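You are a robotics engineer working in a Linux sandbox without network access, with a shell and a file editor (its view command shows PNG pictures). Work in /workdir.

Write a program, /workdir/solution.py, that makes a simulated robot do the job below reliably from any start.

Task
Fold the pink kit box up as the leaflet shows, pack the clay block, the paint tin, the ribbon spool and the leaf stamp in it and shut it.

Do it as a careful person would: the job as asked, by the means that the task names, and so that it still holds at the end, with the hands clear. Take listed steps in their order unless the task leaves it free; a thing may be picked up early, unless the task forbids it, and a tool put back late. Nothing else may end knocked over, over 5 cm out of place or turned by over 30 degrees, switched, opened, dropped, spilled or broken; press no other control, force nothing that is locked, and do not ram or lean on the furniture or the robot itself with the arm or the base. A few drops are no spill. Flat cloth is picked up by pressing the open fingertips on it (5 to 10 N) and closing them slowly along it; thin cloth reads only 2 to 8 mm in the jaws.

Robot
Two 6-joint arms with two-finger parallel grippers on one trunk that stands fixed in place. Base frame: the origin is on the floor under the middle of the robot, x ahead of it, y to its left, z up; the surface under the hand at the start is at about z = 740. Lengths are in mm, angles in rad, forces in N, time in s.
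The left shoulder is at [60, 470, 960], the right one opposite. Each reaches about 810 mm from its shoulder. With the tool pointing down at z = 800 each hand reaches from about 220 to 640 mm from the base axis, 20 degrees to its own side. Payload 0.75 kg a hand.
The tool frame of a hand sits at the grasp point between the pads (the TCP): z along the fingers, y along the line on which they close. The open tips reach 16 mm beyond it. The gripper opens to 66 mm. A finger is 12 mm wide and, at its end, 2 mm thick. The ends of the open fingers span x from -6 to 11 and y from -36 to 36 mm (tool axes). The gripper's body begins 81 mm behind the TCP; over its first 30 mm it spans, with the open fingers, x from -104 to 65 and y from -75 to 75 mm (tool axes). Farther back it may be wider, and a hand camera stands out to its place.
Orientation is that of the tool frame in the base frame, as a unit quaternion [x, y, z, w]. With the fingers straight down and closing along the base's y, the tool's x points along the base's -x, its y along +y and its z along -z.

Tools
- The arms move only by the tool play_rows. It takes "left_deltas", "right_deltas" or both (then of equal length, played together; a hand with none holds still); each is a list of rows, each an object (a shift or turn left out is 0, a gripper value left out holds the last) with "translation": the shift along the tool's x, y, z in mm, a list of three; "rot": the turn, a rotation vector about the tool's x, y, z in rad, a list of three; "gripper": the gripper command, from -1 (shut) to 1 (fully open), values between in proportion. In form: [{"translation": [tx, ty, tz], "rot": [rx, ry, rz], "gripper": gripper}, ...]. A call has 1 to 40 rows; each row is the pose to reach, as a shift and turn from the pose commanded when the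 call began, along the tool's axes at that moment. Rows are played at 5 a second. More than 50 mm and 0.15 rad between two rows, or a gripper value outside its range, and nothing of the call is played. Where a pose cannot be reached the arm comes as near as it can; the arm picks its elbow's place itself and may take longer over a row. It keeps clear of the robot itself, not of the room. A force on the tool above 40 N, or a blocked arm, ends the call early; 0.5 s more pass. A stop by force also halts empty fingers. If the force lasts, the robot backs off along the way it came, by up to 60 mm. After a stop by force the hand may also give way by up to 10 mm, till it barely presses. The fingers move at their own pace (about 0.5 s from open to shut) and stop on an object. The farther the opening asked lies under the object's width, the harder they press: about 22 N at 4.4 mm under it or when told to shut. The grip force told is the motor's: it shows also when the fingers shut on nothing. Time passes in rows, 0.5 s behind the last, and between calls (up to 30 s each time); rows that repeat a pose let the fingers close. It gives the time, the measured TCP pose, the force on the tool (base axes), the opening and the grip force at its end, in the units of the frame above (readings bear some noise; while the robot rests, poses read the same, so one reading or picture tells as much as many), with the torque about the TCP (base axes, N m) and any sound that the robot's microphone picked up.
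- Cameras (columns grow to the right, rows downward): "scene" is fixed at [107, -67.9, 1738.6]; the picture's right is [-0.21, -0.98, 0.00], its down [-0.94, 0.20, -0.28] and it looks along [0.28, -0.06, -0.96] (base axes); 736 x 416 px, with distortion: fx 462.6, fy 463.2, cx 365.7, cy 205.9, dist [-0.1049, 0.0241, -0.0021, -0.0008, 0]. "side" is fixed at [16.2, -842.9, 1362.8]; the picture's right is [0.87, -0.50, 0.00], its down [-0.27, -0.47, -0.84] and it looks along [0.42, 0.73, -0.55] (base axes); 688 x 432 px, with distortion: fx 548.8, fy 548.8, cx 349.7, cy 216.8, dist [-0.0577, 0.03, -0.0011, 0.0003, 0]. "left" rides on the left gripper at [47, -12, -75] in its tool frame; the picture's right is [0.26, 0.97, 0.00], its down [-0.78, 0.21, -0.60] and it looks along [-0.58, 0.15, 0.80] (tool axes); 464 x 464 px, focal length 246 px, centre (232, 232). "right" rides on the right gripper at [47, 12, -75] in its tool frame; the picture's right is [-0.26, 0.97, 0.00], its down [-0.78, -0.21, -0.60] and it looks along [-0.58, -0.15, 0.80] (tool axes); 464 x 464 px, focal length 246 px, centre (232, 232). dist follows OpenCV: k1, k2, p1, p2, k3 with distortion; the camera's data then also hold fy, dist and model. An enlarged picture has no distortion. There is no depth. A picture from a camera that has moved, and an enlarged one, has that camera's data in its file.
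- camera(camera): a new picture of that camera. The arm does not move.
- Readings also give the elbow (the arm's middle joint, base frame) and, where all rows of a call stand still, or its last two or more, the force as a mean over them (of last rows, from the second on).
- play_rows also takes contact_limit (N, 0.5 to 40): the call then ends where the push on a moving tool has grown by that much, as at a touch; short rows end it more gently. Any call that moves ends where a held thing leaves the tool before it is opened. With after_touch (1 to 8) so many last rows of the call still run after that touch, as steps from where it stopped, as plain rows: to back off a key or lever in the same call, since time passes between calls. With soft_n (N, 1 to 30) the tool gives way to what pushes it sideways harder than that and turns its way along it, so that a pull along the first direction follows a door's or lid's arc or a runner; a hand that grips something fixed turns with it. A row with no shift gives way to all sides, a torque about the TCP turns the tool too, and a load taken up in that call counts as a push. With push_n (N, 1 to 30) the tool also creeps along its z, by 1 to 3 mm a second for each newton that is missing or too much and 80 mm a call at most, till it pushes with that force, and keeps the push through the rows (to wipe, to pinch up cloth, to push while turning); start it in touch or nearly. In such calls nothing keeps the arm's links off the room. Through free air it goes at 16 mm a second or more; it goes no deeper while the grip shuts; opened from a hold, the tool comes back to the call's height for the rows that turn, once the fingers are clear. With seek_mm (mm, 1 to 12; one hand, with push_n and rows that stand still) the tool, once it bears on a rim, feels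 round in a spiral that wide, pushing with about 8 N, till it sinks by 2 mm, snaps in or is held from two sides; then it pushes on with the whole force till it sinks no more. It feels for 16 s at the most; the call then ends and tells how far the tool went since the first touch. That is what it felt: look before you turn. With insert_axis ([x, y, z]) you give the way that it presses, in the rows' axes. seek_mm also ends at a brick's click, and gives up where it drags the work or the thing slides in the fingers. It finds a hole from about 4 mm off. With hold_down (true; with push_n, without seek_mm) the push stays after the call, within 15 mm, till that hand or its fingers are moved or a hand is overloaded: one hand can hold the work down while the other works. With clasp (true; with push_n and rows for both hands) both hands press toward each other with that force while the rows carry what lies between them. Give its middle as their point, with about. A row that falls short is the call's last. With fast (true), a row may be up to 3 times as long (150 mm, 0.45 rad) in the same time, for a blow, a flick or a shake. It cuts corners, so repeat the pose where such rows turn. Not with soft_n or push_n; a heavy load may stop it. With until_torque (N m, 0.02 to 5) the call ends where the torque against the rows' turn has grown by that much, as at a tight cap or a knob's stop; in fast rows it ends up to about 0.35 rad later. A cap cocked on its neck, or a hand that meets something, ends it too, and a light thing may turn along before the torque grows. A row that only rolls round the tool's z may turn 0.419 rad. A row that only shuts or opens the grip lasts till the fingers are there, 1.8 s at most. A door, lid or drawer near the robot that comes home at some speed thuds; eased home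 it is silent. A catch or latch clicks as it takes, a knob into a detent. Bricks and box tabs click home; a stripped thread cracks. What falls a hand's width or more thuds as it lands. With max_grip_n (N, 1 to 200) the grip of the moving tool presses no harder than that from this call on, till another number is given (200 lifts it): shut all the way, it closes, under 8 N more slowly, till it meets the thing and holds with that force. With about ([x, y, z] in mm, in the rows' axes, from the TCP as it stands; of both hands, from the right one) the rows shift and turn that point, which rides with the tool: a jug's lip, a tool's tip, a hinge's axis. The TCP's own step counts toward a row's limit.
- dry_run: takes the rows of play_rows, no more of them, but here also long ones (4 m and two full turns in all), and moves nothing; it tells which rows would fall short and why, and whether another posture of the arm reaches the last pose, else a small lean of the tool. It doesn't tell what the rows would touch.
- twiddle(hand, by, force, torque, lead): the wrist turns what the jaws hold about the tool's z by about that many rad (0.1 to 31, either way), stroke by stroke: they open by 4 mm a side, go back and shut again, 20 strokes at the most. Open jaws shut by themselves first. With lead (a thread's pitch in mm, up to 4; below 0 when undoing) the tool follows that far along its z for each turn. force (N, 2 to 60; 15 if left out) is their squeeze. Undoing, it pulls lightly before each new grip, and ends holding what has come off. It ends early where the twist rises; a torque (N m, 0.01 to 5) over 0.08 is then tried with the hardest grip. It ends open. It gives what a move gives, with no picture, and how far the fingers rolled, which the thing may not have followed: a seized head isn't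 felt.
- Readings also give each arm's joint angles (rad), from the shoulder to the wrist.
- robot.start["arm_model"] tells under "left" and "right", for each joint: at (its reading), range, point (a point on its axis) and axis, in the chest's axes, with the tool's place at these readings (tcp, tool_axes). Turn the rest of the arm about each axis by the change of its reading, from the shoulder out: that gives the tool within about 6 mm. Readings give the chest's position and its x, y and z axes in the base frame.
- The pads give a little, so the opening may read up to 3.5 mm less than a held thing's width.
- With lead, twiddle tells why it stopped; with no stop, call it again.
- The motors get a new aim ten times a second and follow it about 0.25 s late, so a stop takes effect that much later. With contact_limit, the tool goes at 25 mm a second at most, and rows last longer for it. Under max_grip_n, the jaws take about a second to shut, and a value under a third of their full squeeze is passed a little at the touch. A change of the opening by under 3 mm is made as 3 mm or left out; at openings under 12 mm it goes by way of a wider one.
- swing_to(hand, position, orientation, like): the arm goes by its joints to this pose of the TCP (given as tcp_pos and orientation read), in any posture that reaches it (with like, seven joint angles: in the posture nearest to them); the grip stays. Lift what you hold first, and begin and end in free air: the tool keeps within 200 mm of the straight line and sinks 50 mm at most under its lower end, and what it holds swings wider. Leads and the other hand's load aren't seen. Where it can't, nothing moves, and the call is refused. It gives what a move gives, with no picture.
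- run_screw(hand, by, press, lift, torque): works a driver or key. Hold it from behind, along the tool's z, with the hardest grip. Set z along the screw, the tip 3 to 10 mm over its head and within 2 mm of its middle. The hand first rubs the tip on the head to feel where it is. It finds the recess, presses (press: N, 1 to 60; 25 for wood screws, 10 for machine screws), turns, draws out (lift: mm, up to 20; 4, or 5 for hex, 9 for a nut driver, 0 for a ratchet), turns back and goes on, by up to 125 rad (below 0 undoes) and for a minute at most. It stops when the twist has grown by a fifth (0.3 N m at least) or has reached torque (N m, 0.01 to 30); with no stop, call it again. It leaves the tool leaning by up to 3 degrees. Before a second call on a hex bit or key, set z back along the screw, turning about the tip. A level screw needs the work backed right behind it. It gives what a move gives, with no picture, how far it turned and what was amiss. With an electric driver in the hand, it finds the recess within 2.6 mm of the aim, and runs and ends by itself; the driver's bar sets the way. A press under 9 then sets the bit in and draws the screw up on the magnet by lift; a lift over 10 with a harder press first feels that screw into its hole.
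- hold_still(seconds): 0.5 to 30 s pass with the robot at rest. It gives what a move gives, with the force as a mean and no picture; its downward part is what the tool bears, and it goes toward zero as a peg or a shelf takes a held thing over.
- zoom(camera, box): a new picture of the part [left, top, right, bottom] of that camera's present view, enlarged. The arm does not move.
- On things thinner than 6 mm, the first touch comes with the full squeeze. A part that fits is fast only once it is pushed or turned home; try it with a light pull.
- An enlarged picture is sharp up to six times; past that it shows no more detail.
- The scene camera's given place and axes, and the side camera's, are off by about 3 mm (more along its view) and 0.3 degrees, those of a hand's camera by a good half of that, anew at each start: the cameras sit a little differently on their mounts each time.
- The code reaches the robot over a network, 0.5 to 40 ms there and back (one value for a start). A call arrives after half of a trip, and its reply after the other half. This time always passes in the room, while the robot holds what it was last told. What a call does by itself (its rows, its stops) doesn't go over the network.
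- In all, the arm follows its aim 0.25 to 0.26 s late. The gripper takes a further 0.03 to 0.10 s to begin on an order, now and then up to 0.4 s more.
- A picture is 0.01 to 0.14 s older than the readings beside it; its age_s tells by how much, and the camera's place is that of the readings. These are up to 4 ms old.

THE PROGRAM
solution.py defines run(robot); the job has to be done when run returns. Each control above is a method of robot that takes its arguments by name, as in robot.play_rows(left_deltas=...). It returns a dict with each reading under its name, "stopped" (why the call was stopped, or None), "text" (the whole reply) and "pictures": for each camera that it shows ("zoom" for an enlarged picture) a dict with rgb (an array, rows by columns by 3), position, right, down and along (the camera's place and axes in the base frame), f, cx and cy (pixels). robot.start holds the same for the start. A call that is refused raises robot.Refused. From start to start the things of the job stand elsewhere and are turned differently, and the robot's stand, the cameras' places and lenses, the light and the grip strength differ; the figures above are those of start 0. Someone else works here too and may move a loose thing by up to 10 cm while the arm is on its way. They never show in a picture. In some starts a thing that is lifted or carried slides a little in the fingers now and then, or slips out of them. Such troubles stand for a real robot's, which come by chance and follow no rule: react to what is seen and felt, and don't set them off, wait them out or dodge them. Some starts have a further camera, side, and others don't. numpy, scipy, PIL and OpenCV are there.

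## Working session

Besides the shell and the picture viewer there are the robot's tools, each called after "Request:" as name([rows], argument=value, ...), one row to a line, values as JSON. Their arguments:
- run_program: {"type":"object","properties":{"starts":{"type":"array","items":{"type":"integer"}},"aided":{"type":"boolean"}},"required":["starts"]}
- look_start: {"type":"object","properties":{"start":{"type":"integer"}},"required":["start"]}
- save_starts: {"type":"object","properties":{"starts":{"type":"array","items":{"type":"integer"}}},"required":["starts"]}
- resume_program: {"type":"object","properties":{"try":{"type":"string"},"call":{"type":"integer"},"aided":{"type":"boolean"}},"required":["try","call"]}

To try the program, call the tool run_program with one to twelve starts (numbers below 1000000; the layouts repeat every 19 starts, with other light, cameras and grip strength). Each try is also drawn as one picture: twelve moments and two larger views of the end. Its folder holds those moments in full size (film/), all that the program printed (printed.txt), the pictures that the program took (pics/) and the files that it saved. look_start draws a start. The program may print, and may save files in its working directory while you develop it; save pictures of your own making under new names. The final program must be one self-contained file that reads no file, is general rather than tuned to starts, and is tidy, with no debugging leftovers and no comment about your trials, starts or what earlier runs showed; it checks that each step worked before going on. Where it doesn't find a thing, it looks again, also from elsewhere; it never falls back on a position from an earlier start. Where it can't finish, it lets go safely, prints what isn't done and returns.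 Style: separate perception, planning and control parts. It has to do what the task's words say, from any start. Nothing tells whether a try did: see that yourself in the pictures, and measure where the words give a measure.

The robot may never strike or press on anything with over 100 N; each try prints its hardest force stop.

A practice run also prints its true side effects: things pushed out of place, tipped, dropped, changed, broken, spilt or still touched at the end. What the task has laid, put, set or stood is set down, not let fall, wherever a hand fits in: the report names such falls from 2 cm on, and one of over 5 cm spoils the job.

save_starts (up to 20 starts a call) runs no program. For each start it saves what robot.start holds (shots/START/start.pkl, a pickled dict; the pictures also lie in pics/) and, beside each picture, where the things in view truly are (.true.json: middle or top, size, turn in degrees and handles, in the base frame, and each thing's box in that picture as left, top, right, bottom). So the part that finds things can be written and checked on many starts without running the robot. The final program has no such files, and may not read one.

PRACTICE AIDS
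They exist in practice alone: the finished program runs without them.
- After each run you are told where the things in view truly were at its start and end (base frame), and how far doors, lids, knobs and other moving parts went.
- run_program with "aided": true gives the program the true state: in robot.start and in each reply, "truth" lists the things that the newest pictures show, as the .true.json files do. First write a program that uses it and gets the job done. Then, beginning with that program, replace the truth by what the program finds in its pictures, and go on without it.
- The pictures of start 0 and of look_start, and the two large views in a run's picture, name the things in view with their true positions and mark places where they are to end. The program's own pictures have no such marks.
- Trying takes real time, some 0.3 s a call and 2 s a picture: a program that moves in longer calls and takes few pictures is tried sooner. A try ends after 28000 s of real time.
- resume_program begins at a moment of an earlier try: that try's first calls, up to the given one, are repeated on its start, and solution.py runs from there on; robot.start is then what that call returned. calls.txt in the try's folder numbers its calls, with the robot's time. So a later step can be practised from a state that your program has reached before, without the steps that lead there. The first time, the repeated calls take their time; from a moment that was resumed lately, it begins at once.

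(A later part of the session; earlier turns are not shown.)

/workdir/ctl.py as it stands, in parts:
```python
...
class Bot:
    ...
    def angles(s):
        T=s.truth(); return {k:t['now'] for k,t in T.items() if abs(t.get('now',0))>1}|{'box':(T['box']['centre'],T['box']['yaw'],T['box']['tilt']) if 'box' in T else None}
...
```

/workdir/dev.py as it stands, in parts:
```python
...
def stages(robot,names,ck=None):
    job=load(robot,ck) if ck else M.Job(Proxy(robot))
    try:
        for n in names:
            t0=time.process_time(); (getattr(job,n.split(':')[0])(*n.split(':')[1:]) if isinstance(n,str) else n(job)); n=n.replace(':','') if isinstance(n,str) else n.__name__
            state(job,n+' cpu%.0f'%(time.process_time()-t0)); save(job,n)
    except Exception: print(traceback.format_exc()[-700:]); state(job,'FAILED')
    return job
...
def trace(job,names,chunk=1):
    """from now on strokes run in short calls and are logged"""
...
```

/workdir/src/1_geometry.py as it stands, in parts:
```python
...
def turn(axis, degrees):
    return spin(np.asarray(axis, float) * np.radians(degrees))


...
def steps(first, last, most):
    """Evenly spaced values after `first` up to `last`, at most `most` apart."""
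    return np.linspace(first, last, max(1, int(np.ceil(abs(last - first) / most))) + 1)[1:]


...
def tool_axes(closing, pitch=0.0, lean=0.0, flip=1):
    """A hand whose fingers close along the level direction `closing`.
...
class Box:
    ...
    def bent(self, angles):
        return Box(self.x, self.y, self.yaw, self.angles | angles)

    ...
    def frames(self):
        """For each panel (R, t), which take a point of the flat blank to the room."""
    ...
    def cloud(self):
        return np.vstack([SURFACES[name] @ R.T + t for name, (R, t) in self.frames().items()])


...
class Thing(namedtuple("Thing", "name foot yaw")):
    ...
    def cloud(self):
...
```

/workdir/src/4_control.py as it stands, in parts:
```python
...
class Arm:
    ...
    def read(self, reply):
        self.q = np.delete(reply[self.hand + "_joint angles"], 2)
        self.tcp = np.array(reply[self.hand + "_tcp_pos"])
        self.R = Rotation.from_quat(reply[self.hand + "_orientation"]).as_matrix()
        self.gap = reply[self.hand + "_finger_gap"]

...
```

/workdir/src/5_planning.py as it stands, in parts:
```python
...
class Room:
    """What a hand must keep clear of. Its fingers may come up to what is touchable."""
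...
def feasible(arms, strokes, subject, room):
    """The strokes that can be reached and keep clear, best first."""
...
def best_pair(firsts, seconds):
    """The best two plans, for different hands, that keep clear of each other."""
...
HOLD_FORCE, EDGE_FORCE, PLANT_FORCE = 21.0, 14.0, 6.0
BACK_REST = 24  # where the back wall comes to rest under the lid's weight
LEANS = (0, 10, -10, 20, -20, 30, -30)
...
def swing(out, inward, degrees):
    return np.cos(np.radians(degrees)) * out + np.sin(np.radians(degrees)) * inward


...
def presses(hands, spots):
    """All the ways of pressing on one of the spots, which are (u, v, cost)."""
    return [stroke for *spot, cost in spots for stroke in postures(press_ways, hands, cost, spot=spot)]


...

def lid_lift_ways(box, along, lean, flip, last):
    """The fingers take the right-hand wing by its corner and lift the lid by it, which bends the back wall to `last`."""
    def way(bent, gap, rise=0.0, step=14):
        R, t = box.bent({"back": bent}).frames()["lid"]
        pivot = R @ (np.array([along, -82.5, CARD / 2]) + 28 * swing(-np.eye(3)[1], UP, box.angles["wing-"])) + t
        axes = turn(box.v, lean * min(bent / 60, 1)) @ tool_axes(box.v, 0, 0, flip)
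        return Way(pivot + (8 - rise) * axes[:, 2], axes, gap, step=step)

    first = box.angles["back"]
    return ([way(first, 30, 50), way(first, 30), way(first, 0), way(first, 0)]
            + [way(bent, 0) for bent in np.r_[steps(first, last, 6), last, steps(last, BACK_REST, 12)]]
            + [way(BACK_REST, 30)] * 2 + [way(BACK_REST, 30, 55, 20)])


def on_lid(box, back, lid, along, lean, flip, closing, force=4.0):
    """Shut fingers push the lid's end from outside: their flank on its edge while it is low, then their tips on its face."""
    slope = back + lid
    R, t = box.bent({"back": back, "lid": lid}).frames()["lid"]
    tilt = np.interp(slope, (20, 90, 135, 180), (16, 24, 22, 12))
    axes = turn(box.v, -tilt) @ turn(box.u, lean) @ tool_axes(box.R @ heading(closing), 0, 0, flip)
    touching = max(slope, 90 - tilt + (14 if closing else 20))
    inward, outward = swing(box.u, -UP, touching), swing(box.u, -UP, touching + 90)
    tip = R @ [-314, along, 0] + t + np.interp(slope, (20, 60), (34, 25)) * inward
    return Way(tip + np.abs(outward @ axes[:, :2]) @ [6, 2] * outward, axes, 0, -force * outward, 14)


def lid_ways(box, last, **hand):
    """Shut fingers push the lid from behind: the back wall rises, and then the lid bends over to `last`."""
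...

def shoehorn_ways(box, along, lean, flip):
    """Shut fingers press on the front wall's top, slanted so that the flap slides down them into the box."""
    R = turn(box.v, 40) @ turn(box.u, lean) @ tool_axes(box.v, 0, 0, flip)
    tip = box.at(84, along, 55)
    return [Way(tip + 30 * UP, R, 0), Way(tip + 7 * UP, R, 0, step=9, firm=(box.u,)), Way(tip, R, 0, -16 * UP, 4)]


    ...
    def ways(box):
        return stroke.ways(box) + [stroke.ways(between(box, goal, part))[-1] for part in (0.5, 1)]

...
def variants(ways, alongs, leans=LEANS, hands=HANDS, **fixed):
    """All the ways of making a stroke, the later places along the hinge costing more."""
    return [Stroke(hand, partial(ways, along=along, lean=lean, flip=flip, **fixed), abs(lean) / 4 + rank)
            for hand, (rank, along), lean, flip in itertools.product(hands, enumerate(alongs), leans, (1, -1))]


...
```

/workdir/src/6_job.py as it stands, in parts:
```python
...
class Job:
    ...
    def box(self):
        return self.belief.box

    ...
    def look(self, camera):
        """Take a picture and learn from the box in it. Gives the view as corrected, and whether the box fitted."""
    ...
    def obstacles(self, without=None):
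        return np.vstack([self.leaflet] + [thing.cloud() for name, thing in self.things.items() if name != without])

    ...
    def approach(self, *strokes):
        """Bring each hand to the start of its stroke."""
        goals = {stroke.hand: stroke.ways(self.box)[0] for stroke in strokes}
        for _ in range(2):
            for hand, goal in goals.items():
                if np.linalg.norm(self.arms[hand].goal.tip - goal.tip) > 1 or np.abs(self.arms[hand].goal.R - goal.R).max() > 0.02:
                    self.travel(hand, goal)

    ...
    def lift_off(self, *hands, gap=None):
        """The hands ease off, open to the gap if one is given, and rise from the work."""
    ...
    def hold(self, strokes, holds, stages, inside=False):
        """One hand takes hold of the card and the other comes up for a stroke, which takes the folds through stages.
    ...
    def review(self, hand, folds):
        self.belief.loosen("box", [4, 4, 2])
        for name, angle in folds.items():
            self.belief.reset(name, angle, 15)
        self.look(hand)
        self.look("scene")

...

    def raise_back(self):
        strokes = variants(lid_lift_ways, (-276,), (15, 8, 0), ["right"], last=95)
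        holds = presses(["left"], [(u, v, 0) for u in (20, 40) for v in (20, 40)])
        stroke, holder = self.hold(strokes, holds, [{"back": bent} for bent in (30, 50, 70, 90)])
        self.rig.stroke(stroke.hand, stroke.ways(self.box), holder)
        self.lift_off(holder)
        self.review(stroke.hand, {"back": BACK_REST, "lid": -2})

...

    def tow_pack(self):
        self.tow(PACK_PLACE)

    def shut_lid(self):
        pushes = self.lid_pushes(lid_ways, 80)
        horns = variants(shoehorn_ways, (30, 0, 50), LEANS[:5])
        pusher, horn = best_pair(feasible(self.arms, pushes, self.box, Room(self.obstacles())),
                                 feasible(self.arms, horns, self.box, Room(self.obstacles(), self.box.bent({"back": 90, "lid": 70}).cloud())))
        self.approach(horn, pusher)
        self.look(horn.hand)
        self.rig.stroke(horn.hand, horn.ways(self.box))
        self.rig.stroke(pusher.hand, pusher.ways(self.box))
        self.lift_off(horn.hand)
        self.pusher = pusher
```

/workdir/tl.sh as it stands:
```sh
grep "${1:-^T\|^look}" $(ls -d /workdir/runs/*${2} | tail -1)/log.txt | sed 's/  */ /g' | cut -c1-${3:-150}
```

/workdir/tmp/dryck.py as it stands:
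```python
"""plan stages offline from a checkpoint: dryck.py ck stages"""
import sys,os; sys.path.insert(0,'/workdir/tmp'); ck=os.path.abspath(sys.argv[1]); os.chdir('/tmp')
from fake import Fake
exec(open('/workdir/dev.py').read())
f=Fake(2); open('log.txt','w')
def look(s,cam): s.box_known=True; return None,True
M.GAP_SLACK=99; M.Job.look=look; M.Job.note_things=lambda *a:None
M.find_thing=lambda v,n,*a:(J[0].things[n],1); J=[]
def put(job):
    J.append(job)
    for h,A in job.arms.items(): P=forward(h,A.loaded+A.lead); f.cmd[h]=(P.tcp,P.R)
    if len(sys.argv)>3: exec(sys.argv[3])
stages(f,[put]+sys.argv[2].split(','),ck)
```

View /workdir/runs/047_start2/film.png

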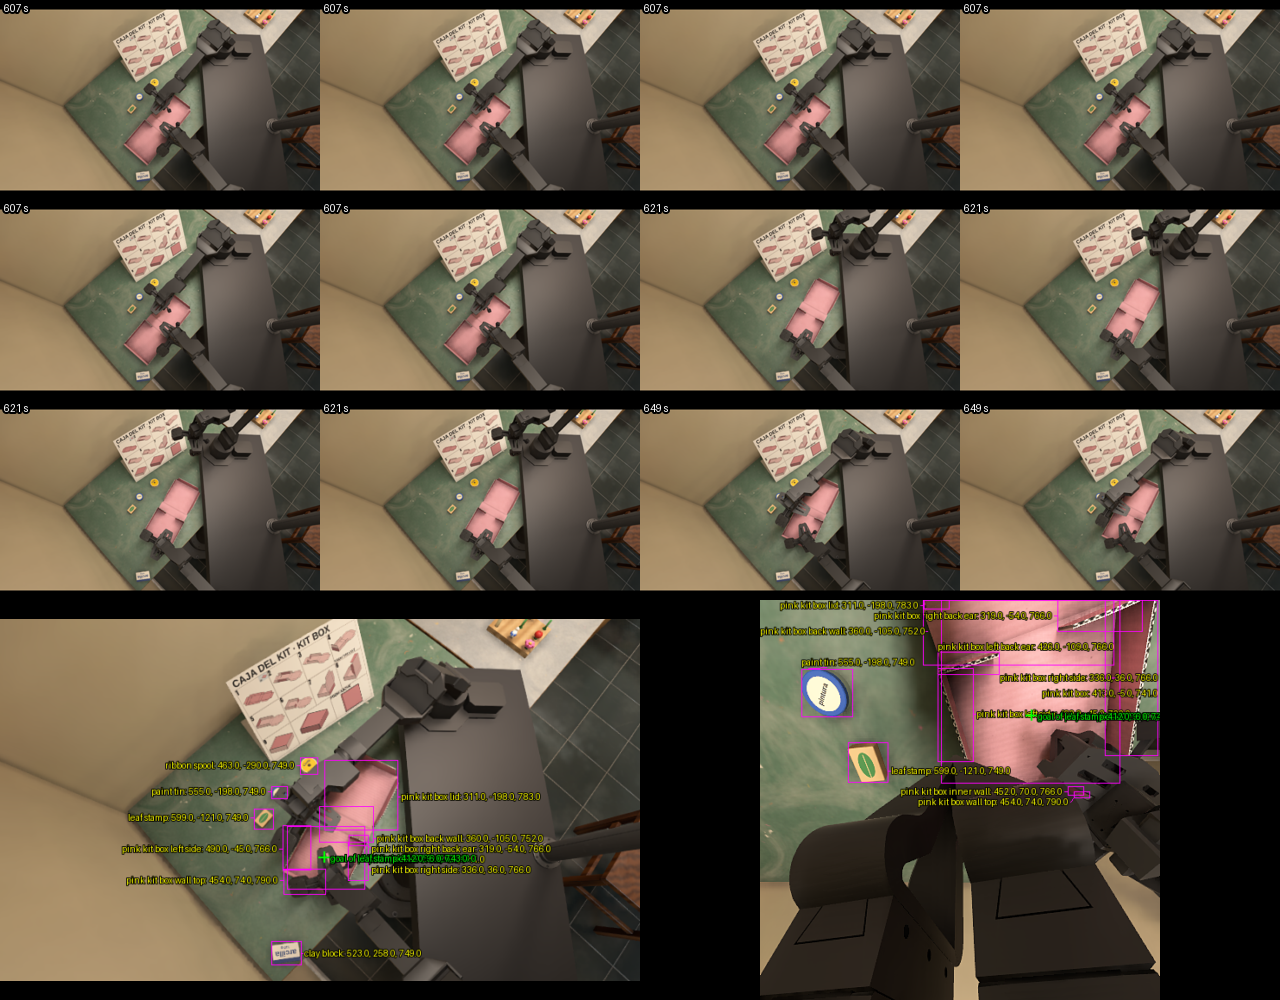

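```bash
cd /workdir; python3 - <<'E'
p='src/5_planning.py'; s=open(p).read()
a=s.index('def lid_lift_ways'); b=s.index('def on_lid')
s=s[:a]+'''def lid_lift_ways(box, along, lean, flip, last):
    """The fingers take the right-hand wing and lift the lid by it, which bends the back wall to `last`."""
    def way(bent, gap, rise=0.0, step=14):
        R, t = box.bent({"back": bent}).frames()["lid"]
        pivot = R @ (np.array([along, -82.5, CARD / 2]) + 28 * swing(-np.eye(3)[1], UP, box.angles["wing-"])) + t
        axes = turn(box.v, lean * bent / last) @ tool_axes(box.v, 0, 0, flip)
        return Way(pivot + (8 - rise) * axes[:, 2], axes, gap, step=step)

    first = box.angles["back"]
    return ([way(first, 30, 50), way(first, 30), way(first, 0), way(first, 0)]
            + [way(bent, 0) for bent in np.r_[steps(first, last, 6), last, steps(last, LIFTED_REST, 12)]]
            + [way(LIFTED_REST, 30)] * 2 + [way(LIFTED_REST, 30, 55, 20)])


'''+s[b:]
s=s.replace("BACK_REST = 24  # where the back wall comes to rest under the lid's weight","LIFTED_REST, BACK_REST = 14, 24  # where the back wall comes to rest under the lid's weight, once lifted and once upright")
s=s.replace('''def shoehorn_ways''','''def back_ways(box, **hand):
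    """The back wall is pushed upright by the lid, and let down again."""
    down = [on_lid(box, bent, 0, force=0, **hand) for bent in steps(90, BACK_REST - 4, 10)]
    behind = down[-1]._replace(tip=down[-1].tip - 15 * box.u)
    return lid_ways(box, 12, **hand) + down + [behind, behind._replace(tip=behind.tip + 80 * UP, step=20)]


def shoehorn_ways''')
open(p,'w').write(s)
p='src/6_job.py'; s=open(p).read()
a=s.index('    def raise_back'); b=s.index('    def tow_pack')
s=s[:a]+'''    def lid_stroke(self, strokes, last, rest):
        holds = presses(["left"], [(u, v, 0) for u in (20, 40) for v in (20, 40)])
        stroke, holder = self.hold(strokes, holds, [{"back": bent} for bent in steps(0, last, 20)])
        self.rig.stroke(stroke.hand, stroke.ways(self.box), holder)
        self.lift_off(holder)
        self.review(stroke.hand, {"back": rest, "lid": -2})

    def lift_lid(self):
        self.lid_stroke(variants(lid_lift_ways, (-250, -235), (25, 15), ["right"], last=60), 60, LIFTED_REST)

    def raise_back(self):
        self.lid_stroke(self.lid_pushes(back_ways), 90, BACK_REST)

    def lid_pushes(self, ways, **fixed):
        return [stroke for closing in (0, 90) for stroke in variants(ways, (0, -25, 25), LEANS, ["right"], closing=closing, **fixed)]

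'''+s[b:]
s=s.replace("self.lid_pushes(lid_ways, 80)","self.lid_pushes(lid_ways, last=80)")
open(p,'w').write(s)
E
python3 tmp/dryck.py runs/047_start2/ck_tow_pack.pkl lift_lid,raise_back,shut_lid; grep 'plans\|pair' /tmp/log.txt
```

```text
put cpu0 #383 t=0 box [281.5 293.8] 59.8 err [126.8  96.3   9.8] 
lift_lid cpu1 #389 t=23 box [281.5 293.8] 59.8 err [126.8  96.3   9.8] back=14/nan
raise_back cpu2 #395 t=52 box [281.5 293.8] 59.8 err [126.8  96.3   9.8] back=24/nan
shut_lid cpu1 #402 t=76 box [281.5 293.8] 59.8 err [126.8  96.3   9.8] 
plans 8 194
pair ('right', {'along': -250, 'lean': 15, 'flip': 1, 'last': 60}) ('left', {'closing': 225, 'pitch': 15, 'lean': 0, 'flip': 1, 'spot': [20, 20]})
plans 19 122
pair ('right', {'along': 0, 'lean': 20, 'flip': 1, 'closing': 0}) ('left', {'closing': 225, 'pitch': 15, 'lean': 0, 'flip': -1, 'spot': [20, 20]})
plans 21 28
pair ('right', {'along': -25, 'lean': 10, 'flip': -1, 'closing': 90, 'last': 80}) ('left', {'along': 50, 'lean': 0, 'flip': 1})
```

```bash
cd /workdir; cat > solution.py <<'E'
exec(open('/workdir/dev.py').read())
def t(job): trace(job,['back','lid','wing+','wing-','flap'],3)
def run(robot):
    stages(robot,['lift_lid',t,'raise_back','shut_lid'],'/workdir/runs/047_start2/ck_tow_pack.pkl')
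E
```

```text
(no output)
```

Request:
resume_program(try="047_start2", call=383, aided=true)

```text
start 2: the program ran to its end; ended at 722 s after 65 calls; force stops 1, the hardest at 40 N; side effects: kit box roll is still touched; kit box lid is still touched; picture: runs/048_start2/film.png
truly, at the start (base frame, mm): pink kit box middle [280.0, -105.0, 741.0], turned 140.0 degrees; clay block middle [487.0, 77.0, 749.0], turned -51.0 degrees; pink kit box inside top [279.0, -106.0, 743.0], turned 140.0 degrees; paint tin middle [531.0, -36.0, 749.0], turned -168.0 degrees; ribbon spool middle [426.0, -257.0, 749.0], turned -105.0 degrees; leaf stamp middle [599.0, -121.0, 749.0], turned -129.0 degrees; leaflet middle [469.0, -500.0, 873.0], turned -143.0 degrees; pink kit box left side middle [364.0, -176.0, 741.0], turned to 0.0 degrees (shut 90.0, open 0.0); pink kit box left back ear middle [290.0, -264.0, 741.0], turned to 0.0 degrees (shut 90.0, open 0.0); pink kit box left front ear middle [440.0, -87.0, 741.0], turned to -0.0 degrees (shut 90.0, open 0.0); pink kit box right front ear middle [271.0, 56.0, 741.0], turned to -0.0 degrees (shut 90.0, open 0.0); pink kit box left lid wing middle [209.0, -345.0, 741.0], turned to 0.0 degrees (shut 90.0, open 0.0); pink kit box front wall middle [354.0, -16.0, 741.0], turned to -0.0 degrees (shut 90.0, open 0.0); pink kit box wall top middle [372.0, 4.0, 741.0], turned to -0.0 degrees (shut 90.0, open 0.0); pink kit box inner wall middle [390.0, 25.0, 741.0], turned to 0.0 degrees (shut 90.0, open 0.0); pink kit box right side middle [195.0, -33.0, 741.0], turned to 0.0 degrees (shut 90.0, open 0.0)
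truly, at the end (base frame, mm): pink kit box middle [418.0, -6.0, 775.0], turned 152.0 degrees; clay block middle [523.0, 258.0, 749.0], turned 8.0 degrees; pink kit box inside top [418.0, -7.0, 777.0], turned 152.0 degrees; paint tin middle [555.0, -198.0, 749.0], turned -168.0 degrees; ribbon spool middle [463.0, -290.0, 749.0], turned -135.0 degrees; leaf stamp middle [599.0, -121.0, 749.0], turned -129.0 degrees; pink kit box lid flap middle [464.0, 81.0, 911.0], turned to 88.7 degrees (shut 90.0, open 0.0); pink kit box wall top middle [465.0, 83.0, 787.0], turned to 85.7 degrees (shut 90.0, open 0.0); pink kit box lid middle [424.0, 5.0, 891.0], turned to 41.4 degrees (shut 90.0, open 0.0); pink kit box inner wall middle [459.0, 72.0, 767.0], turned to 93.4 degrees (shut 90.0, open 0.0); pink kit box front wall middle [462.0, 77.0, 764.0], turned to 89.6 degrees (shut 90.0, open 0.0); pink kit box left lid wing middle [502.0, -24.0, 876.0], turned to 87.9 degrees (shut 90.0, open 0.0); pink kit box right side middle [346.0, 43.0, 798.0], turned to 88.9 degrees (shut 90.0, open 0.0); pink kit box right lid wing middle [352.0, 55.0, 876.0], turned to 75.9 degrees (shut 90.0, open 0.0); pink kit box left side middle [499.0, -39.0, 798.0], turned to 89.0 degrees (shut 90.0, open 0.0); pink kit box left back ear middle [441.0, -93.0, 828.0], turned to 104.7 degrees (shut 90.0, open 0.0)
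truly, parts that move: pink kit box left side turns from 90 (shut) to 0 (open) degrees: 0 at the start, 0 to 89 on the way, 89 at the end; pink kit box left back ear turns from 90 (shut) to 0 (open) degrees: 0 at the start, 0 to 104.7 on the way, 104.7 at the end; pink kit box left front ear turns from 90 (shut) to 0 (open) degrees: -0 at the start, -0 to 89.6 on the way, 89.6 at the end; pink kit box right front ear turns from 90 (shut) to 0 (open) degrees: -0 at the start, -0 to 89.6 on the way, 89.6 at the end; pink kit box left lid wing turns from 90 (shut) to 0 (open) degrees: 0 at the start, 0 to 89.9 on the way, 87.9 at the end; pink kit box front wall turns from 90 (shut) to 0 (open) degrees: -0 at the start, -0 to 90.6 on the way, 89.6 at the end; pink kit box wall top turns from 90 (shut) to 0 (open) degrees: -0 at the start, -0 to 86.6 on the way, 85.7 at the end; pink kit box inner wall turns from 90 (shut) to 0 (open) degrees: 0 at the start, 0 to 94 on the way, 93.4 at the end
lift_lid cpu2 #392 t=646 box [280.8 295. ] 60.1 err [-2.9 -3.1  0.1] back=15/-0 lid=-4/-2 backE-=87/93
t cpu0 #392 t=646 box [280.8 295. ] 60.1 err [-2.9 -3.1  0.1] 
raise_back cpu3 #422 t=688 box [282.  296.3] 60.4 err [-3.1 -2.1 -0.6] back=21/-0 lid=-1/-3
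Traceback (most recent call last):
  File "<string>", line 63, in stages
  File "ALL", line 1665, in shut_lid
  File "<string>", line 88, in s
  File "ALL", line 836, in stroke
  File "ALL", line 828, in send
  File "<string>", line 84, in p
  File "<string>", line 42, in p
  File "ALL", line 810, in play
job.Trouble: a move ended early: stopped in row 3 (right hand): the force on the tool passed its limit at 40 N (the readings are from after the stop); the commanded pose is now the measured one

FAILED #448 t=722 box [281.5 296.6] 60.4 err [-9.2 -4.6 -1.6] back=21/91 lid=-1/41 backE-=88/105
```

```bash
cd /workdir; ./tl.sh
```

```text
look right 282 0.91 [-0.2 0.5 0.1] [ 0.1 0. -0. ] [ 0. -0.4 0.1 0.1 -0. -1.5 -0. -0.2]
look right 257 0.98 [ 0. 0.1 -0.2] [-0. 0. 0.] [ 0. -1.9 0.4 0.3 -3.2 0. 0. -1.1 0. -0.1]
look scene 420 0.95 [ 0. -0.2 -0. ] [0. 0. 0.] [ 0.3 0.9 -0.1 0.6 1.7 -0.1 -0. -1.1 -0.2 0. ]
look right 378 0.97 [-0.3 -0.4 0.2] [-0. 0. 0.] [ 0.2 0.2 0. -4.2 3.9 -0.1 -0. 0.7 -0.1]
T at -335,-2,51 push 0,0,0 lag -2,2,-2 gap 0/0 | -0 -2 nan 88 88 | box 0,0,0 0 F 4 25
T at -321,-3,12 push 2,0,0 lag -5,3,-2 gap 0/0 | -0 -2 nan 88 88 | box 0,0,0 0 F 5 26
T at -311,-3,30 push 4,0,0 lag 2,3,1 gap 0/0 | -0 -2 nan 88 96 | box 0,-1,0 1 F 15 26
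T at -297,-3,65 push 4,0,0 lag 1,3,-1 gap 0/0 | -0 4 nan 88 97 | box 0,-1,0 1 F 11 25
T at -276,-4,98 push 4,0,0 lag -3,4,-3 gap 0/0 | -0 9 nan 88 96 | box 0,-1,0 1 F 8 25
T at -255,-3,126 push 4,0,0 lag -3,3,-3 gap 0/0 | -0 8 nan 88 89 | box 0,-1,0 1 F 5 24
T at -230,-1,151 push 4,0,0 lag -2,1,-2 gap 0/0 | -0 9 nan 88 89 | box 0,-1,0 1 F 6 25
T at -203,-1,172 push 4,0,0 lag -2,1,-4 gap 0/0 | -0 11 nan 88 89 | box 0,-1,0 1 F 7 25
T at -172,-1,187 push 4,0,0 lag -2,1,-4 gap 0/0 | -0 11 nan 88 89 | box 0,-1,0 1 F 7 24
T at -140,-1,196 push 4,0,0 lag -1,1,-3 gap 0/0 | -0 11 nan 88 89 | box 0,-1,0 1 F 7 25
T at -108,-2,200 push 4,0,0 lag 0,2,-2 gap 0/0 | -0 10 nan 88 89 | box 0,-1,0 1 F 7 24
T at -77,-1,199 push 4,0,-1 lag -1,1,-2 gap 0/0 | -0 10 nan 88 89 | box 0,-1,0 1 F 8 24
T at -77,0,196 push 3,0,-1 lag -1,0,0 gap 0/0 | -0 8 77 88 89 | box 0,-1,0 1 F 9 24
T at -119,-1,196 push 1,0,0 lag -1,1,0 gap 0/0 | -0 7 77 88 89 | box 0,-1,0 1 F 8 24
T at -157,-1,188 push 0,0,0 lag -1,1,0 gap 0/0 | -0 5 77 88 89 | box 0,-1,0 1 F 7 24
T at -194,0,173 push 0,0,0 lag -1,0,1 gap 0/0 | -0 4 77 88 89 | box 0,-1,0 1 F 6 24
T at -227,-2,153 push 0,0,0 lag -1,2,-1 gap 0/0 | -0 3 77 88 89 | box 0,-1,0 1 F 6 25
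T at -256,-1,124 push 0,0,0 lag -1,1,0 gap 0/0 | -0 1 77 88 89 | box 0,-1,0 1 F 3 24
T at -283,-1,91 push 0,0,0 lag 1,1,0 gap 0/0 | -0 0 77 88 89 | box 0,-1,0 1 F 8 23
T at -301,-1,57 push 0,0,0 lag 1,1,-2 gap 0/0 | -0 -2 77 88 89 | box 0,-1,0 1 F 8 24
T at -319,0,43 push 0,0,0 lag -2,0,0 gap 0/0 | -0 -3 77 88 88 | box 0,-1,0 1 F 7 25
T at -320,-2,104 push 0,0,0 lag -1,2,-2 gap 0/0 | -0 -3 77 88 88 | box 0,-1,0 1 F 5 25
T at -322,-2,125 push 0,0,0 lag 1,2,-2 gap 0/0 | -0 -3 77 88 88 | box 0,-1,0 1 F 4 23
look right 487 0.97 [-0.2 -0.1 -0.5] [-0.1 0. 0. ] [ 1.6 -0.1 0.2 -3.5 1.4 0. 0. 0.2 -0. ]
look scene 498 0.93 [-0. 0.1 -0.2] [-0. -0. -0.] [-0.1 -0.2 0. 0.4 -0.2 -0.2 0.6 0.1 -0.2]
look left 272 0.95 [ 0.4 0.7 -0.2] [ 0. 0. -0.] [-0.1 -0.5 -0. -0. 0.1 0.1 0.2 0.3 -0. ]
T at 85,51,69 push 0,0,0 lag -1,-1,1 gap 0/0 | -0 -3 77 88 88 | box 0,0,0 0 F 4 5
T at 85,51,61 push 0,0,0 lag -1,-1,1 gap 0/0 | -0 -3 77 88 88 | box 0,0,0 0 F 2 6
T at 86,53,55 push 0,0,-12 lag -2,-3,1 gap 0/0 | -0 -3 77 88 88 | box 0,0,0 0 F 15 5
T at 86,53,55 push 0,0,-16 lag -2,-3,0 gap 0/0 | -0 -3 77 88 88 | box 0,0,0 0 F 21 5
T at -325,-27,83 push 0,0,0 lag -3,2,0 gap 0/0 | -0 -3 77 88 88 | box 0,0,0 0 F 3 21
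T at -312,-29,45 push 2,0,0 lag -4,4,-2 gap 0/0 | -0 -3 77 88 88 | box 0,0,0 0 F 5 21
T at -291,-28,67 push 4,0,0 lag -5,3,-3 gap 0/0 | -0 -2 77 88 88 | box 0,0,0 0 F 5 21
T at -274,-26,99 push 4,0,0 lag -5,1,-4 gap 0/0 | -0 -1 77 88 88 | box 0,0,0 0 F 6 21
T at -254,-27,128 push 4,0,0 lag -4,2,-5 gap 0/0 | -0 0 77 88 88 | box 0,0,0 0 F 5 22
T at -230,-27,152 push 4,0,0 lag -3,2,-5 gap 0/0 | -0 2 77 88 88 | box 0,0,0 0 F 6 21
T at -204,-27,171 push 4,0,0 lag -2,2,-4 gap 0/0 | -0 3 77 88 88 | box 0,0,1 0 F 7 22
T at -173,-25,186 push 4,0,1 lag -3,0,-4 gap 0/0 | -0 4 77 88 88 | box 0,0,1 0 F 7 21
T at -143,-25,196 push 4,0,1 lag -1,0,-4 gap 0/0 | -0 5 77 88 88 | box 0,0,1 0 F 8 21
T at -112,-25,200 push 4,0,0 lag -2,0,-3 gap 0/0 | -0 6 77 88 88 | box 0,0,1 0 F 7 21
T at -83,-25,200 push 4,0,0 lag -1,0,-2 gap 0/0 | -0 7 77 88 88 | box 0,0,1 0 F 7 22
T at -58,-25,196 push 4,0,-1 lag -1,0,-1 gap 0/0 | 91 14 77 88 88 | box 0,0,1 0 F 9 22
T at -36,-24,189 push 4,0,-2 lag 0,-1,-1 gap 0/0 | 91 23 77 88 88 | box 0,0,2 0 F 10 21
T at -15,-24,177 push 3,0,-2 lag 0,-1,1 gap 0/0 | 91 32 77 88 88 | box 0,0,1 0 F 9 22
T at 4,-24,162 push 3,0,-3 lag 0,-1,2 gap 0/0 | 91 41 77 88 88 | box 0,0,1 0 F 10 21
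T at 23,-25,166 push 3,0,-3 lag -2,0,-18 gap 0/0 | 91 42 76 88 88 | box 0,-1,10 0 F 20 25
T at 43,-25,171 push 2,0,-3 lag -8,0,-43 gap 0/0 | 91 42 76 88 88 | box 2,-2,20 0 F 28 27
T at 59,-26,174 push 1,0,-4 lag -13,1,-67 gap 0/0 | 91 42 76 88 88 | box 5,-3,28 1 F 36 26
T STOP a move ended early: stopped in row 3 (right hand): the force on the tool passed its limit at 40 N (the readings are from after the stop); the c
```

```bash
cd /workdir; ls runs/048_start2/film runs/048_start2/pics | tail -40; cat sheet.py
```

```text
runs/048_start2/film:
00_607s.png
01_607s.png
02_621s.png
03_621s.png
04_646s.png
05_646s.png
06_680s.png
07_680s.png
08_689s.png
09_689s.png
10_722s.png
11_722s.png

runs/048_start2/pics:
437_scene.json
437_scene.png
440_right.json
440_right.png
445_right.json
445_right.png
446_scene.json
446_scene.png
449_right.json
449_right.png
476_right.json
476_right.png
477_scene.json
477_scene.png
480_left.json
480_left.png
import sys,glob,os
from PIL import Image, ImageDraw
run=sorted(glob.glob('runs/*'+(sys.argv[1] if sys.argv[1]!='-' else '')+'*'))[-1] if not os.path.isdir(sys.argv[1]) else sys.argv[1]
fs=[f for f in sorted(glob.glob(run+'/pics/*.png')) if not os.path.basename(f).startswith('000')]
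sel=eval('fs'+sys.argv[2]) if len(sys.argv)>2 else fs
H=int(sys.argv[3]) if len(sys.argv)>3 else 380
ims=[]
for f in sel:
    im=Image.open(f).convert('RGB'); im=im.resize((im.width*H//im.height,H)); ImageDraw.Draw(im).text((3,3),os.path.basename(f)[:-4],fill='yellow'); ims.append(im)
rows=[[]]
for im in ims:
    if sum(i.width for i in rows[-1])+im.width>1560: rows.append([])
    rows[-1].append(im)
W=Image.new('RGB',(max(sum(i.width for i in r) for r in rows),H*len(rows)))
for k,r in enumerate(rows):
    x=0
    for im in r: W.paste(im,(x,k*H)); x+=im.width
W.save('tmp/a.png'); print(run,len(fs))
```

View /workdir/runs/048_start2/film.png

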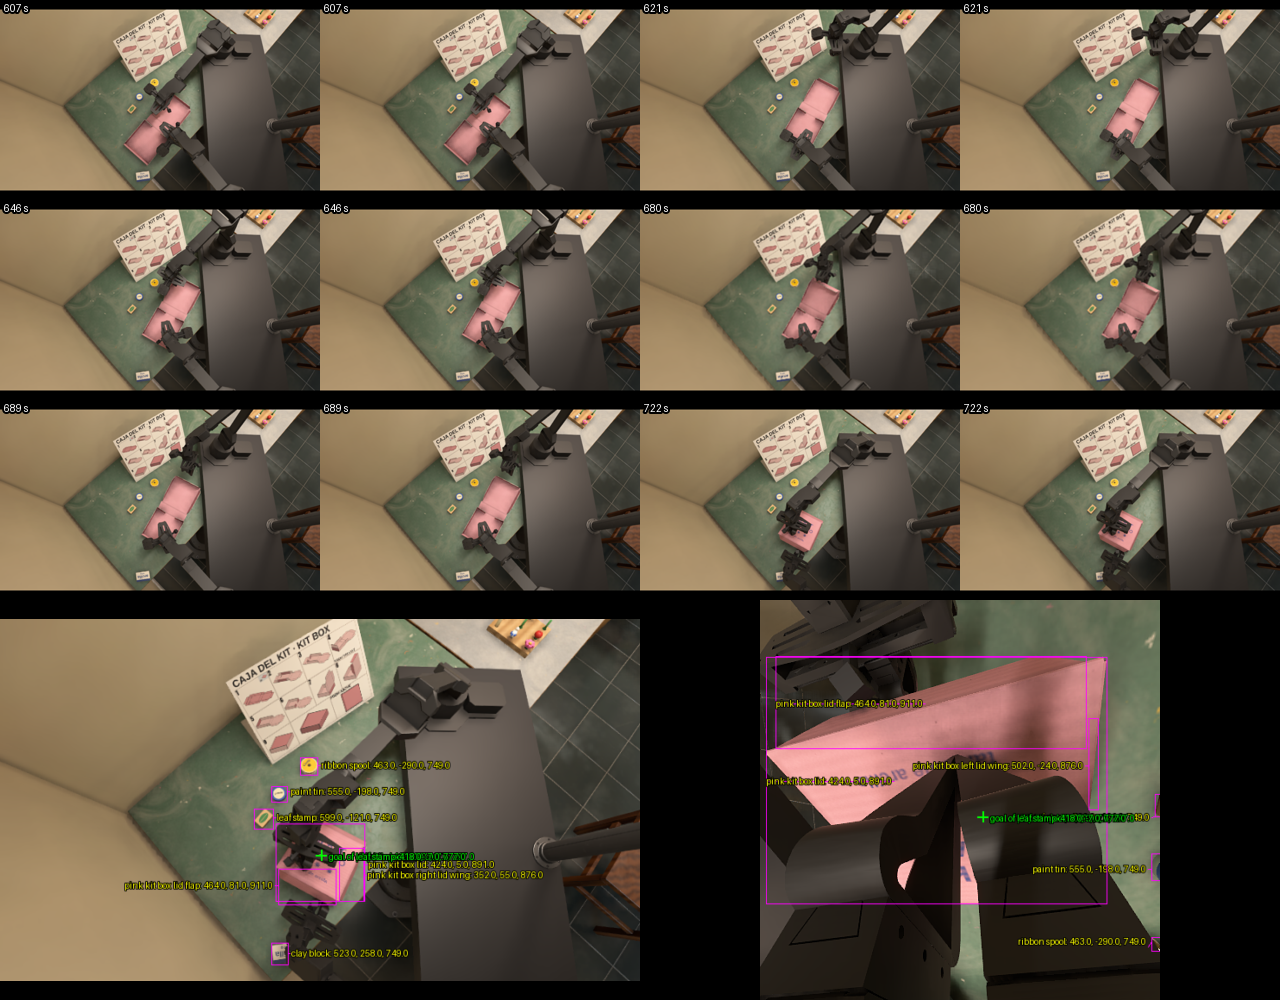

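```bash
cd /workdir
cat > solution.py <<'E'
exec(open('/workdir/dev.py').read())
def t(job): trace(job,['back','lid','wing+','wing-','flap','back ear+','back ear-'],3)
def run(robot):
    stages(robot,['raise_wing:+','tow_pack','lift_lid','raise_back',t,'shut_lid'],'/workdir/runs/045_start2/ck_fold_back_ear+.pkl')
E
```

```text
(no output)
```

Request:
resume_program(try="045_start2", call=376, aided=true)

```text
start 2: the program ran to its end; ended at 741 s after 64 calls; force stops 0; side effects: kit box lid is still touched; picture: runs/049_start2/film.png
truly, at the start (base frame, mm): pink kit box middle [280.0, -105.0, 741.0], turned 140.0 degrees; clay block middle [487.0, 77.0, 749.0], turned -51.0 degrees; pink kit box inside top [279.0, -106.0, 743.0], turned 140.0 degrees; paint tin middle [531.0, -36.0, 749.0], turned -168.0 degrees; ribbon spool middle [426.0, -257.0, 749.0], turned -105.0 degrees; leaf stamp middle [599.0, -121.0, 749.0], turned -129.0 degrees; leaflet middle [469.0, -500.0, 873.0], turned -143.0 degrees; pink kit box left side middle [364.0, -176.0, 741.0], turned to 0.0 degrees (shut 90.0, open 0.0); pink kit box left back ear middle [290.0, -264.0, 741.0], turned to 0.0 degrees (shut 90.0, open 0.0); pink kit box left front ear middle [440.0, -87.0, 741.0], turned to -0.0 degrees (shut 90.0, open 0.0); pink kit box right front ear middle [271.0, 56.0, 741.0], turned to -0.0 degrees (shut 90.0, open 0.0); pink kit box left lid wing middle [209.0, -345.0, 741.0], turned to 0.0 degrees (shut 90.0, open 0.0); pink kit box front wall middle [354.0, -16.0, 741.0], turned to -0.0 degrees (shut 90.0, open 0.0); pink kit box wall top middle [372.0, 4.0, 741.0], turned to -0.0 degrees (shut 90.0, open 0.0); pink kit box inner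 wall middle [390.0, 25.0, 741.0], turned to 0.0 degrees (shut 90.0, open 0.0); pink kit box right side middle [195.0, -33.0, 741.0], turned to 0.0 degrees (shut 90.0, open 0.0)
truly, at the end (base frame, mm): pink kit box middle [414.0, -7.0, 741.0], turned 152.0 degrees; clay block middle [523.0, 258.0, 749.0], turned 8.0 degrees; pink kit box inside top [414.0, -8.0, 743.0], turned 152.0 degrees; paint tin middle [555.0, -198.0, 749.0], turned -168.0 degrees; ribbon spool middle [463.0, -290.0, 749.0], turned -135.0 degrees; leaf stamp middle [599.0, -121.0, 749.0], turned -129.0 degrees; pink kit box lid flap middle [453.0, 64.0, 797.0], turned to 96.1 degrees (shut 90.0, open 0.0); pink kit box lid middle [412.0, -12.0, 803.0], turned to 80.1 degrees (shut 90.0, open 0.0); pink kit box wall top middle [456.0, 71.0, 790.0], turned to 86.0 degrees (shut 90.0, open 0.0); pink kit box front wall middle [458.0, 74.0, 766.0], turned to 89.4 degrees (shut 90.0, open 0.0); pink kit box inner wall middle [455.0, 68.0, 766.0], turned to 93.2 degrees (shut 90.0, open 0.0); pink kit box left lid wing middle [488.0, -45.0, 785.0], turned to 87.9 degrees (shut 90.0, open 0.0); pink kit box left front ear middle [507.0, 44.0, 766.0], turned to 89.6 degrees (shut 90.0, open 0.0); pink kit box left side middle [491.0, -48.0, 766.0], turned to 89.0 degrees (shut 90.0, open 0.0); pink kit box right lid wing middle [325.0, 39.0, 804.0], turned to -0.1 degrees (shut 90.0, open 0.0); pink kit box right side middle [338.0, 34.0, 766.0], turned to 89.0 degrees (shut 90.0, open 0.0)
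truly, parts that move: pink kit box left side turns from 90 (shut) to 0 (open) degrees: 0 at the start, 0 to 89 on the way, 89 at the end; pink kit box left back ear turns from 90 (shut) to 0 (open) degrees: 0 at the start, 0 to 104.1 on the way, 98 at the end; pink kit box left front ear turns from 90 (shut) to 0 (open) degrees: -0 at the start, -0 to 89.6 on the way, 89.6 at the end; pink kit box right front ear turns from 90 (shut) to 0 (open) degrees: -0 at the start, -0 to 89.6 on the way, 89.6 at the end; pink kit box left lid wing turns from 90 (shut) to 0 (open) degrees: 0 at the start, 0 to 90.1 on the way, 87.9 at the end; pink kit box front wall turns from 90 (shut) to 0 (open) degrees: -0 at the start, -0 to 90.4 on the way, 89.4 at the end; pink kit box wall top turns from 90 (shut) to 0 (open) degrees: -0 at the start, -0 to 86.5 on the way, 86 at the end; pink kit box inner wall turns from 90 (shut) to 0 (open) degrees: 0 at the start, 0 to 94.1 on the way, 93.2 at the end
raise_wing+ cpu5 #387 t=631 box [401.7 308.8] 50.2 err [-2.6 -3.3 -0.8] backE+=82/93 wing+=62/59
tow_pack cpu1 #394 t=647 box [282.4 293.7] 59.9 err [-2.6 -2.  -0.1] 
lift_lid cpu2 #403 t=673 box [281.7 295.2] 60.4 err [-3.1 -2.6 -0.6] back=14/-0 lid=-3/-1 backE-=86/93
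raise_back cpu3 #412 t=704 box [282.3 295.8] 60.6 err [-3.2 -2.5 -0.4] back=21/22 lid=-1/-2
t cpu0 #412 t=704 box [282.3 295.8] 60.6 err [-3.2 -2.5 -0.4] 
shut_lid cpu2 #440 t=741 box [282.1 296. ] 60.5 err [-5.2 -2.9 -1.5] back=21/91 lid=-1/80 flap=88/96 backE-=87/98 wing+=62/-0
```

```bash
cd /workdir; ./tl.sh '^T' | tail -14
```

```text
T at -203,-25,172 push 4,0,0 lag -2,0,-5 gap 0/0 | 22 3 60 88 88 93 93 | box 0,0,1 0 F 6 20
T at -173,-25,187 push 4,0,1 lag -2,0,-4 gap 0/0 | 22 4 60 88 88 93 93 | box 0,0,1 0 F 6 20
T at -141,-25,195 push 4,0,1 lag -2,0,-3 gap 0/0 | 22 5 60 88 88 93 93 | box 0,0,1 0 F 7 21
T at -111,-24,200 push 4,0,0 lag -2,-1,-3 gap 0/0 | 22 6 60 88 88 93 93 | box 0,0,1 0 F 8 20
T at -82,-25,201 push 4,0,0 lag -1,0,-2 gap 0/0 | 22 7 60 88 88 93 93 | box 0,0,1 0 F 7 20
T at -57,-24,197 push 4,0,-1 lag -1,-1,-1 gap 0/0 | 91 14 60 88 88 93 93 | box 0,0,2 0 F 10 21
T at -36,-24,189 push 4,0,-2 lag 0,-1,-1 gap 0/0 | 91 22 60 88 88 93 93 | box 0,0,2 0 F 9 20
T at -14,-24,177 push 3,0,-2 lag -1,-1,1 gap 0/0 | 91 32 60 88 88 93 93 | box 0,0,2 0 F 10 21
T at 4,-24,162 push 3,0,-3 lag 1,-1,2 gap 0/0 | 91 40 60 88 88 93 93 | box 0,0,2 0 F 10 19
T at 21,-24,148 push 3,0,-3 lag 1,-1,-1 gap 0/0 | 91 48 49 88 88 93 95 | box 0,-1,3 0 F 12 21
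T at 34,-24,127 push 2,0,-3 lag 1,-2,1 gap 0/0 | 91 58 31 88 88 93 102 | box 0,-1,2 0 F 12 20
T at 44,-24,103 push 1,0,-4 lag 2,-1,4 gap 0/0 | 91 68 16 88 88 93 104 | box 0,-1,1 0 F 13 20
T at 52,-25,82 push 1,0,-4 lag 2,0,3 gap 0/0 | 91 77 5 88 100 93 103 | box 1,-2,0 1 F 12 19
T at 53,-25,75 push 1,0,-4 lag 2,0,3 gap 0/0 | 91 80 0 88 97 93 102 | box 1,-2,0 1 F 14 21
```

```bash
cd /workdir; python3 - <<'E'
p='src/5_planning.py'; s=open(p).read()
s=s.replace('''def shoehorn_ways''','''def snap_ways(box, **hand):
    """The lid is pressed home, and the fingers rise from it."""
    pressed, eased = on_lid(box, 90, 90, force=18, **hand), on_lid(box, 90, 90, force=0, **hand)
    return ([on_lid(box, 90, bent, **hand) for bent in (84, 88)] + [pressed] * 2
            + [eased, eased._replace(tip=eased.tip + 20 * UP, step=7), eased._replace(tip=eased.tip + 70 * UP, step=25)])


def shoehorn_ways''')
open(p,'w').write(s)
p='src/6_job.py'; s=open(p).read()
s=s.replace('''        self.pusher = pusher
''','''        self.pusher = pusher

    def snap(self):
        k = dict(self.pusher.ways.keywords)
        del k["last"]
        self.rig.stroke("right", snap_ways(self.box, **k))
        self.review("right", {"back": 90, "lid": 88})
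''')
open(p,'w').write(s)
E
cat > solution.py <<'E'
exec(open('/workdir/dev.py').read())
def t(job): trace(job,['back','lid','wing+','wing-','flap','back ear+','back ear-'],3)
def u(job): trace(job,['back','lid','wing+','wing-','flap','back ear+','back ear-'],1)
def run(robot):
    stages(robot,['fold_back_ear:-','tow_back','fold_back_ear:+','raise_wing:+','raise_wing:-','raise_flap','tow_pack','lift_lid','raise_back',t,'shut_lid',untrace,u,'snap'],'/workdir/runs/042_start2/ck_seat_tabs.pkl')
E
python3 tmp/dryck.py runs/042_start2/ck_seat_tabs.pkl fold_back_ear:-,tow_back,fold_back_ear:+,raise_wing:+,raise_wing:-,raise_flap,tow_pack,lift_lid,raise_back,shut_lid,snap | cut -c1-40; grep 'plans' /tmp/log.txt
```

```text
put cpu0 #298 t=0 box [233.9 288.4] 46.6
fold_back_ear- cpu3 #308 t=20 box [233.9
tow_back cpu0 #312 t=32 box [398. 317.] 
fold_back_ear+ cpu2 #321 t=53 box [398. 
raise_wing+ cpu4 #330 t=78 box [398. 317
raise_wing- cpu2 #339 t=103 box [398. 31
raise_flap cpu2 #348 t=129 box [398. 317
tow_pack cpu0 #352 t=141 box [282. 295.]
lift_lid cpu1 #358 t=163 box [282. 295.]
raise_back cpu2 #364 t=192 box [282. 295
shut_lid cpu2 #371 t=215 box [282. 295.]
Traceback (most recent call last):
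  File "<string>", line 63, in stages
  File "ALL", line 1679, in snap
  File "ALL", line 836, in stroke
  File "ALL", line 826, in send
  File "ALL", line 735, in line
  File "ALL", line 717, in joints
job.Trouble: the right hand cannot reach

FAILED #371 t=215 box [282. 295.] 60.0 e
plans 68 166
plans 66 399
plans 2 887
plans 4 234
plans 4 223
plans 8 182
plans 20 113
plans 19 28
```

```bash
cd /workdir; python3 - <<'E'
p='src/5_planning.py'; s=open(p).read()
a=s.index('def snap_ways'); b=s.index('def shoehorn_ways')
s=s[:a]+'''def shut_ways(box, **hand):
    """The lid is bent over till its flap is in the box, which is a firm way, and then pressed home."""
    *ways, entered = lid_ways(box, 80, **hand)
    pressed, eased = on_lid(box, 90, 90, force=18, **hand), on_lid(box, 90, 90, force=0, **hand)
    return (ways + [entered._replace(firm=(UP,))] + [on_lid(box, 90, bent, **hand) for bent in (84, 88)] + [pressed] * 2
            + [eased._replace(tip=eased.tip - back * eased.R[:, 2], step=step) for back, step in ((0, 9), (20, 7), (60, 25))])


'''+s[b:]
s=s.replace("(16, 24, 22, 12)","(16, 24, 24, 20)")
open(p,'w').write(s)
p='src/6_job.py'; s=open(p).read()
a=s.index('    def shut_lid')
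s=s[:a]+'''    def shut_lid(self):
        horns = variants(shoehorn_ways, (30, 0, 50), LEANS[:5], ["left"])
        upright = self.box.bent({"back": 90, "lid": 70}).cloud()
        pusher, horn = best_pair(feasible(self.arms, self.lid_pushes(shut_ways), self.box, Room(self.obstacles())),
                                 feasible(self.arms, horns, self.box, Room(self.obstacles(), upright)))
        self.approach(horn, pusher)
        self.look(horn.hand)
        ways = pusher.ways(self.box)
        entered = 1 + next(i for i, way in enumerate(ways) if way.firm)
        self.rig.stroke(horn.hand, horn.ways(self.box))
        self.rig.stroke(pusher.hand, ways[:entered])
        self.lift_off(horn.hand)
        self.rig.stroke(pusher.hand, ways[entered:])
        self.review(horn.hand, {"back": 90, "lid": 88})
'''
open(p,'w').write(s)
E
sed -i "s/,untrace,u,'snap'//" solution.py
python3 tmp/dryck.py runs/049_start2/ck_raise_back.pkl shut_lid | cut -c1-140; grep 'plans\|pair' /tmp/log.txt
```

```text
put cpu0 #412 t=0 box [282.3 295.8] 60.6 err [128.8  95.5  10.6] 
shut_lid cpu2 #422 t=29 box [282.3 295.8] 60.6 err [128.8  95.5  10.6] back=90/nan lid=88/nan
plans 51 28
pair ('right', {'along': -25, 'lean': 10, 'flip': -1, 'closing': 90}) ('left', {'along': 30, 'lean': 0, 'flip': 1})
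```

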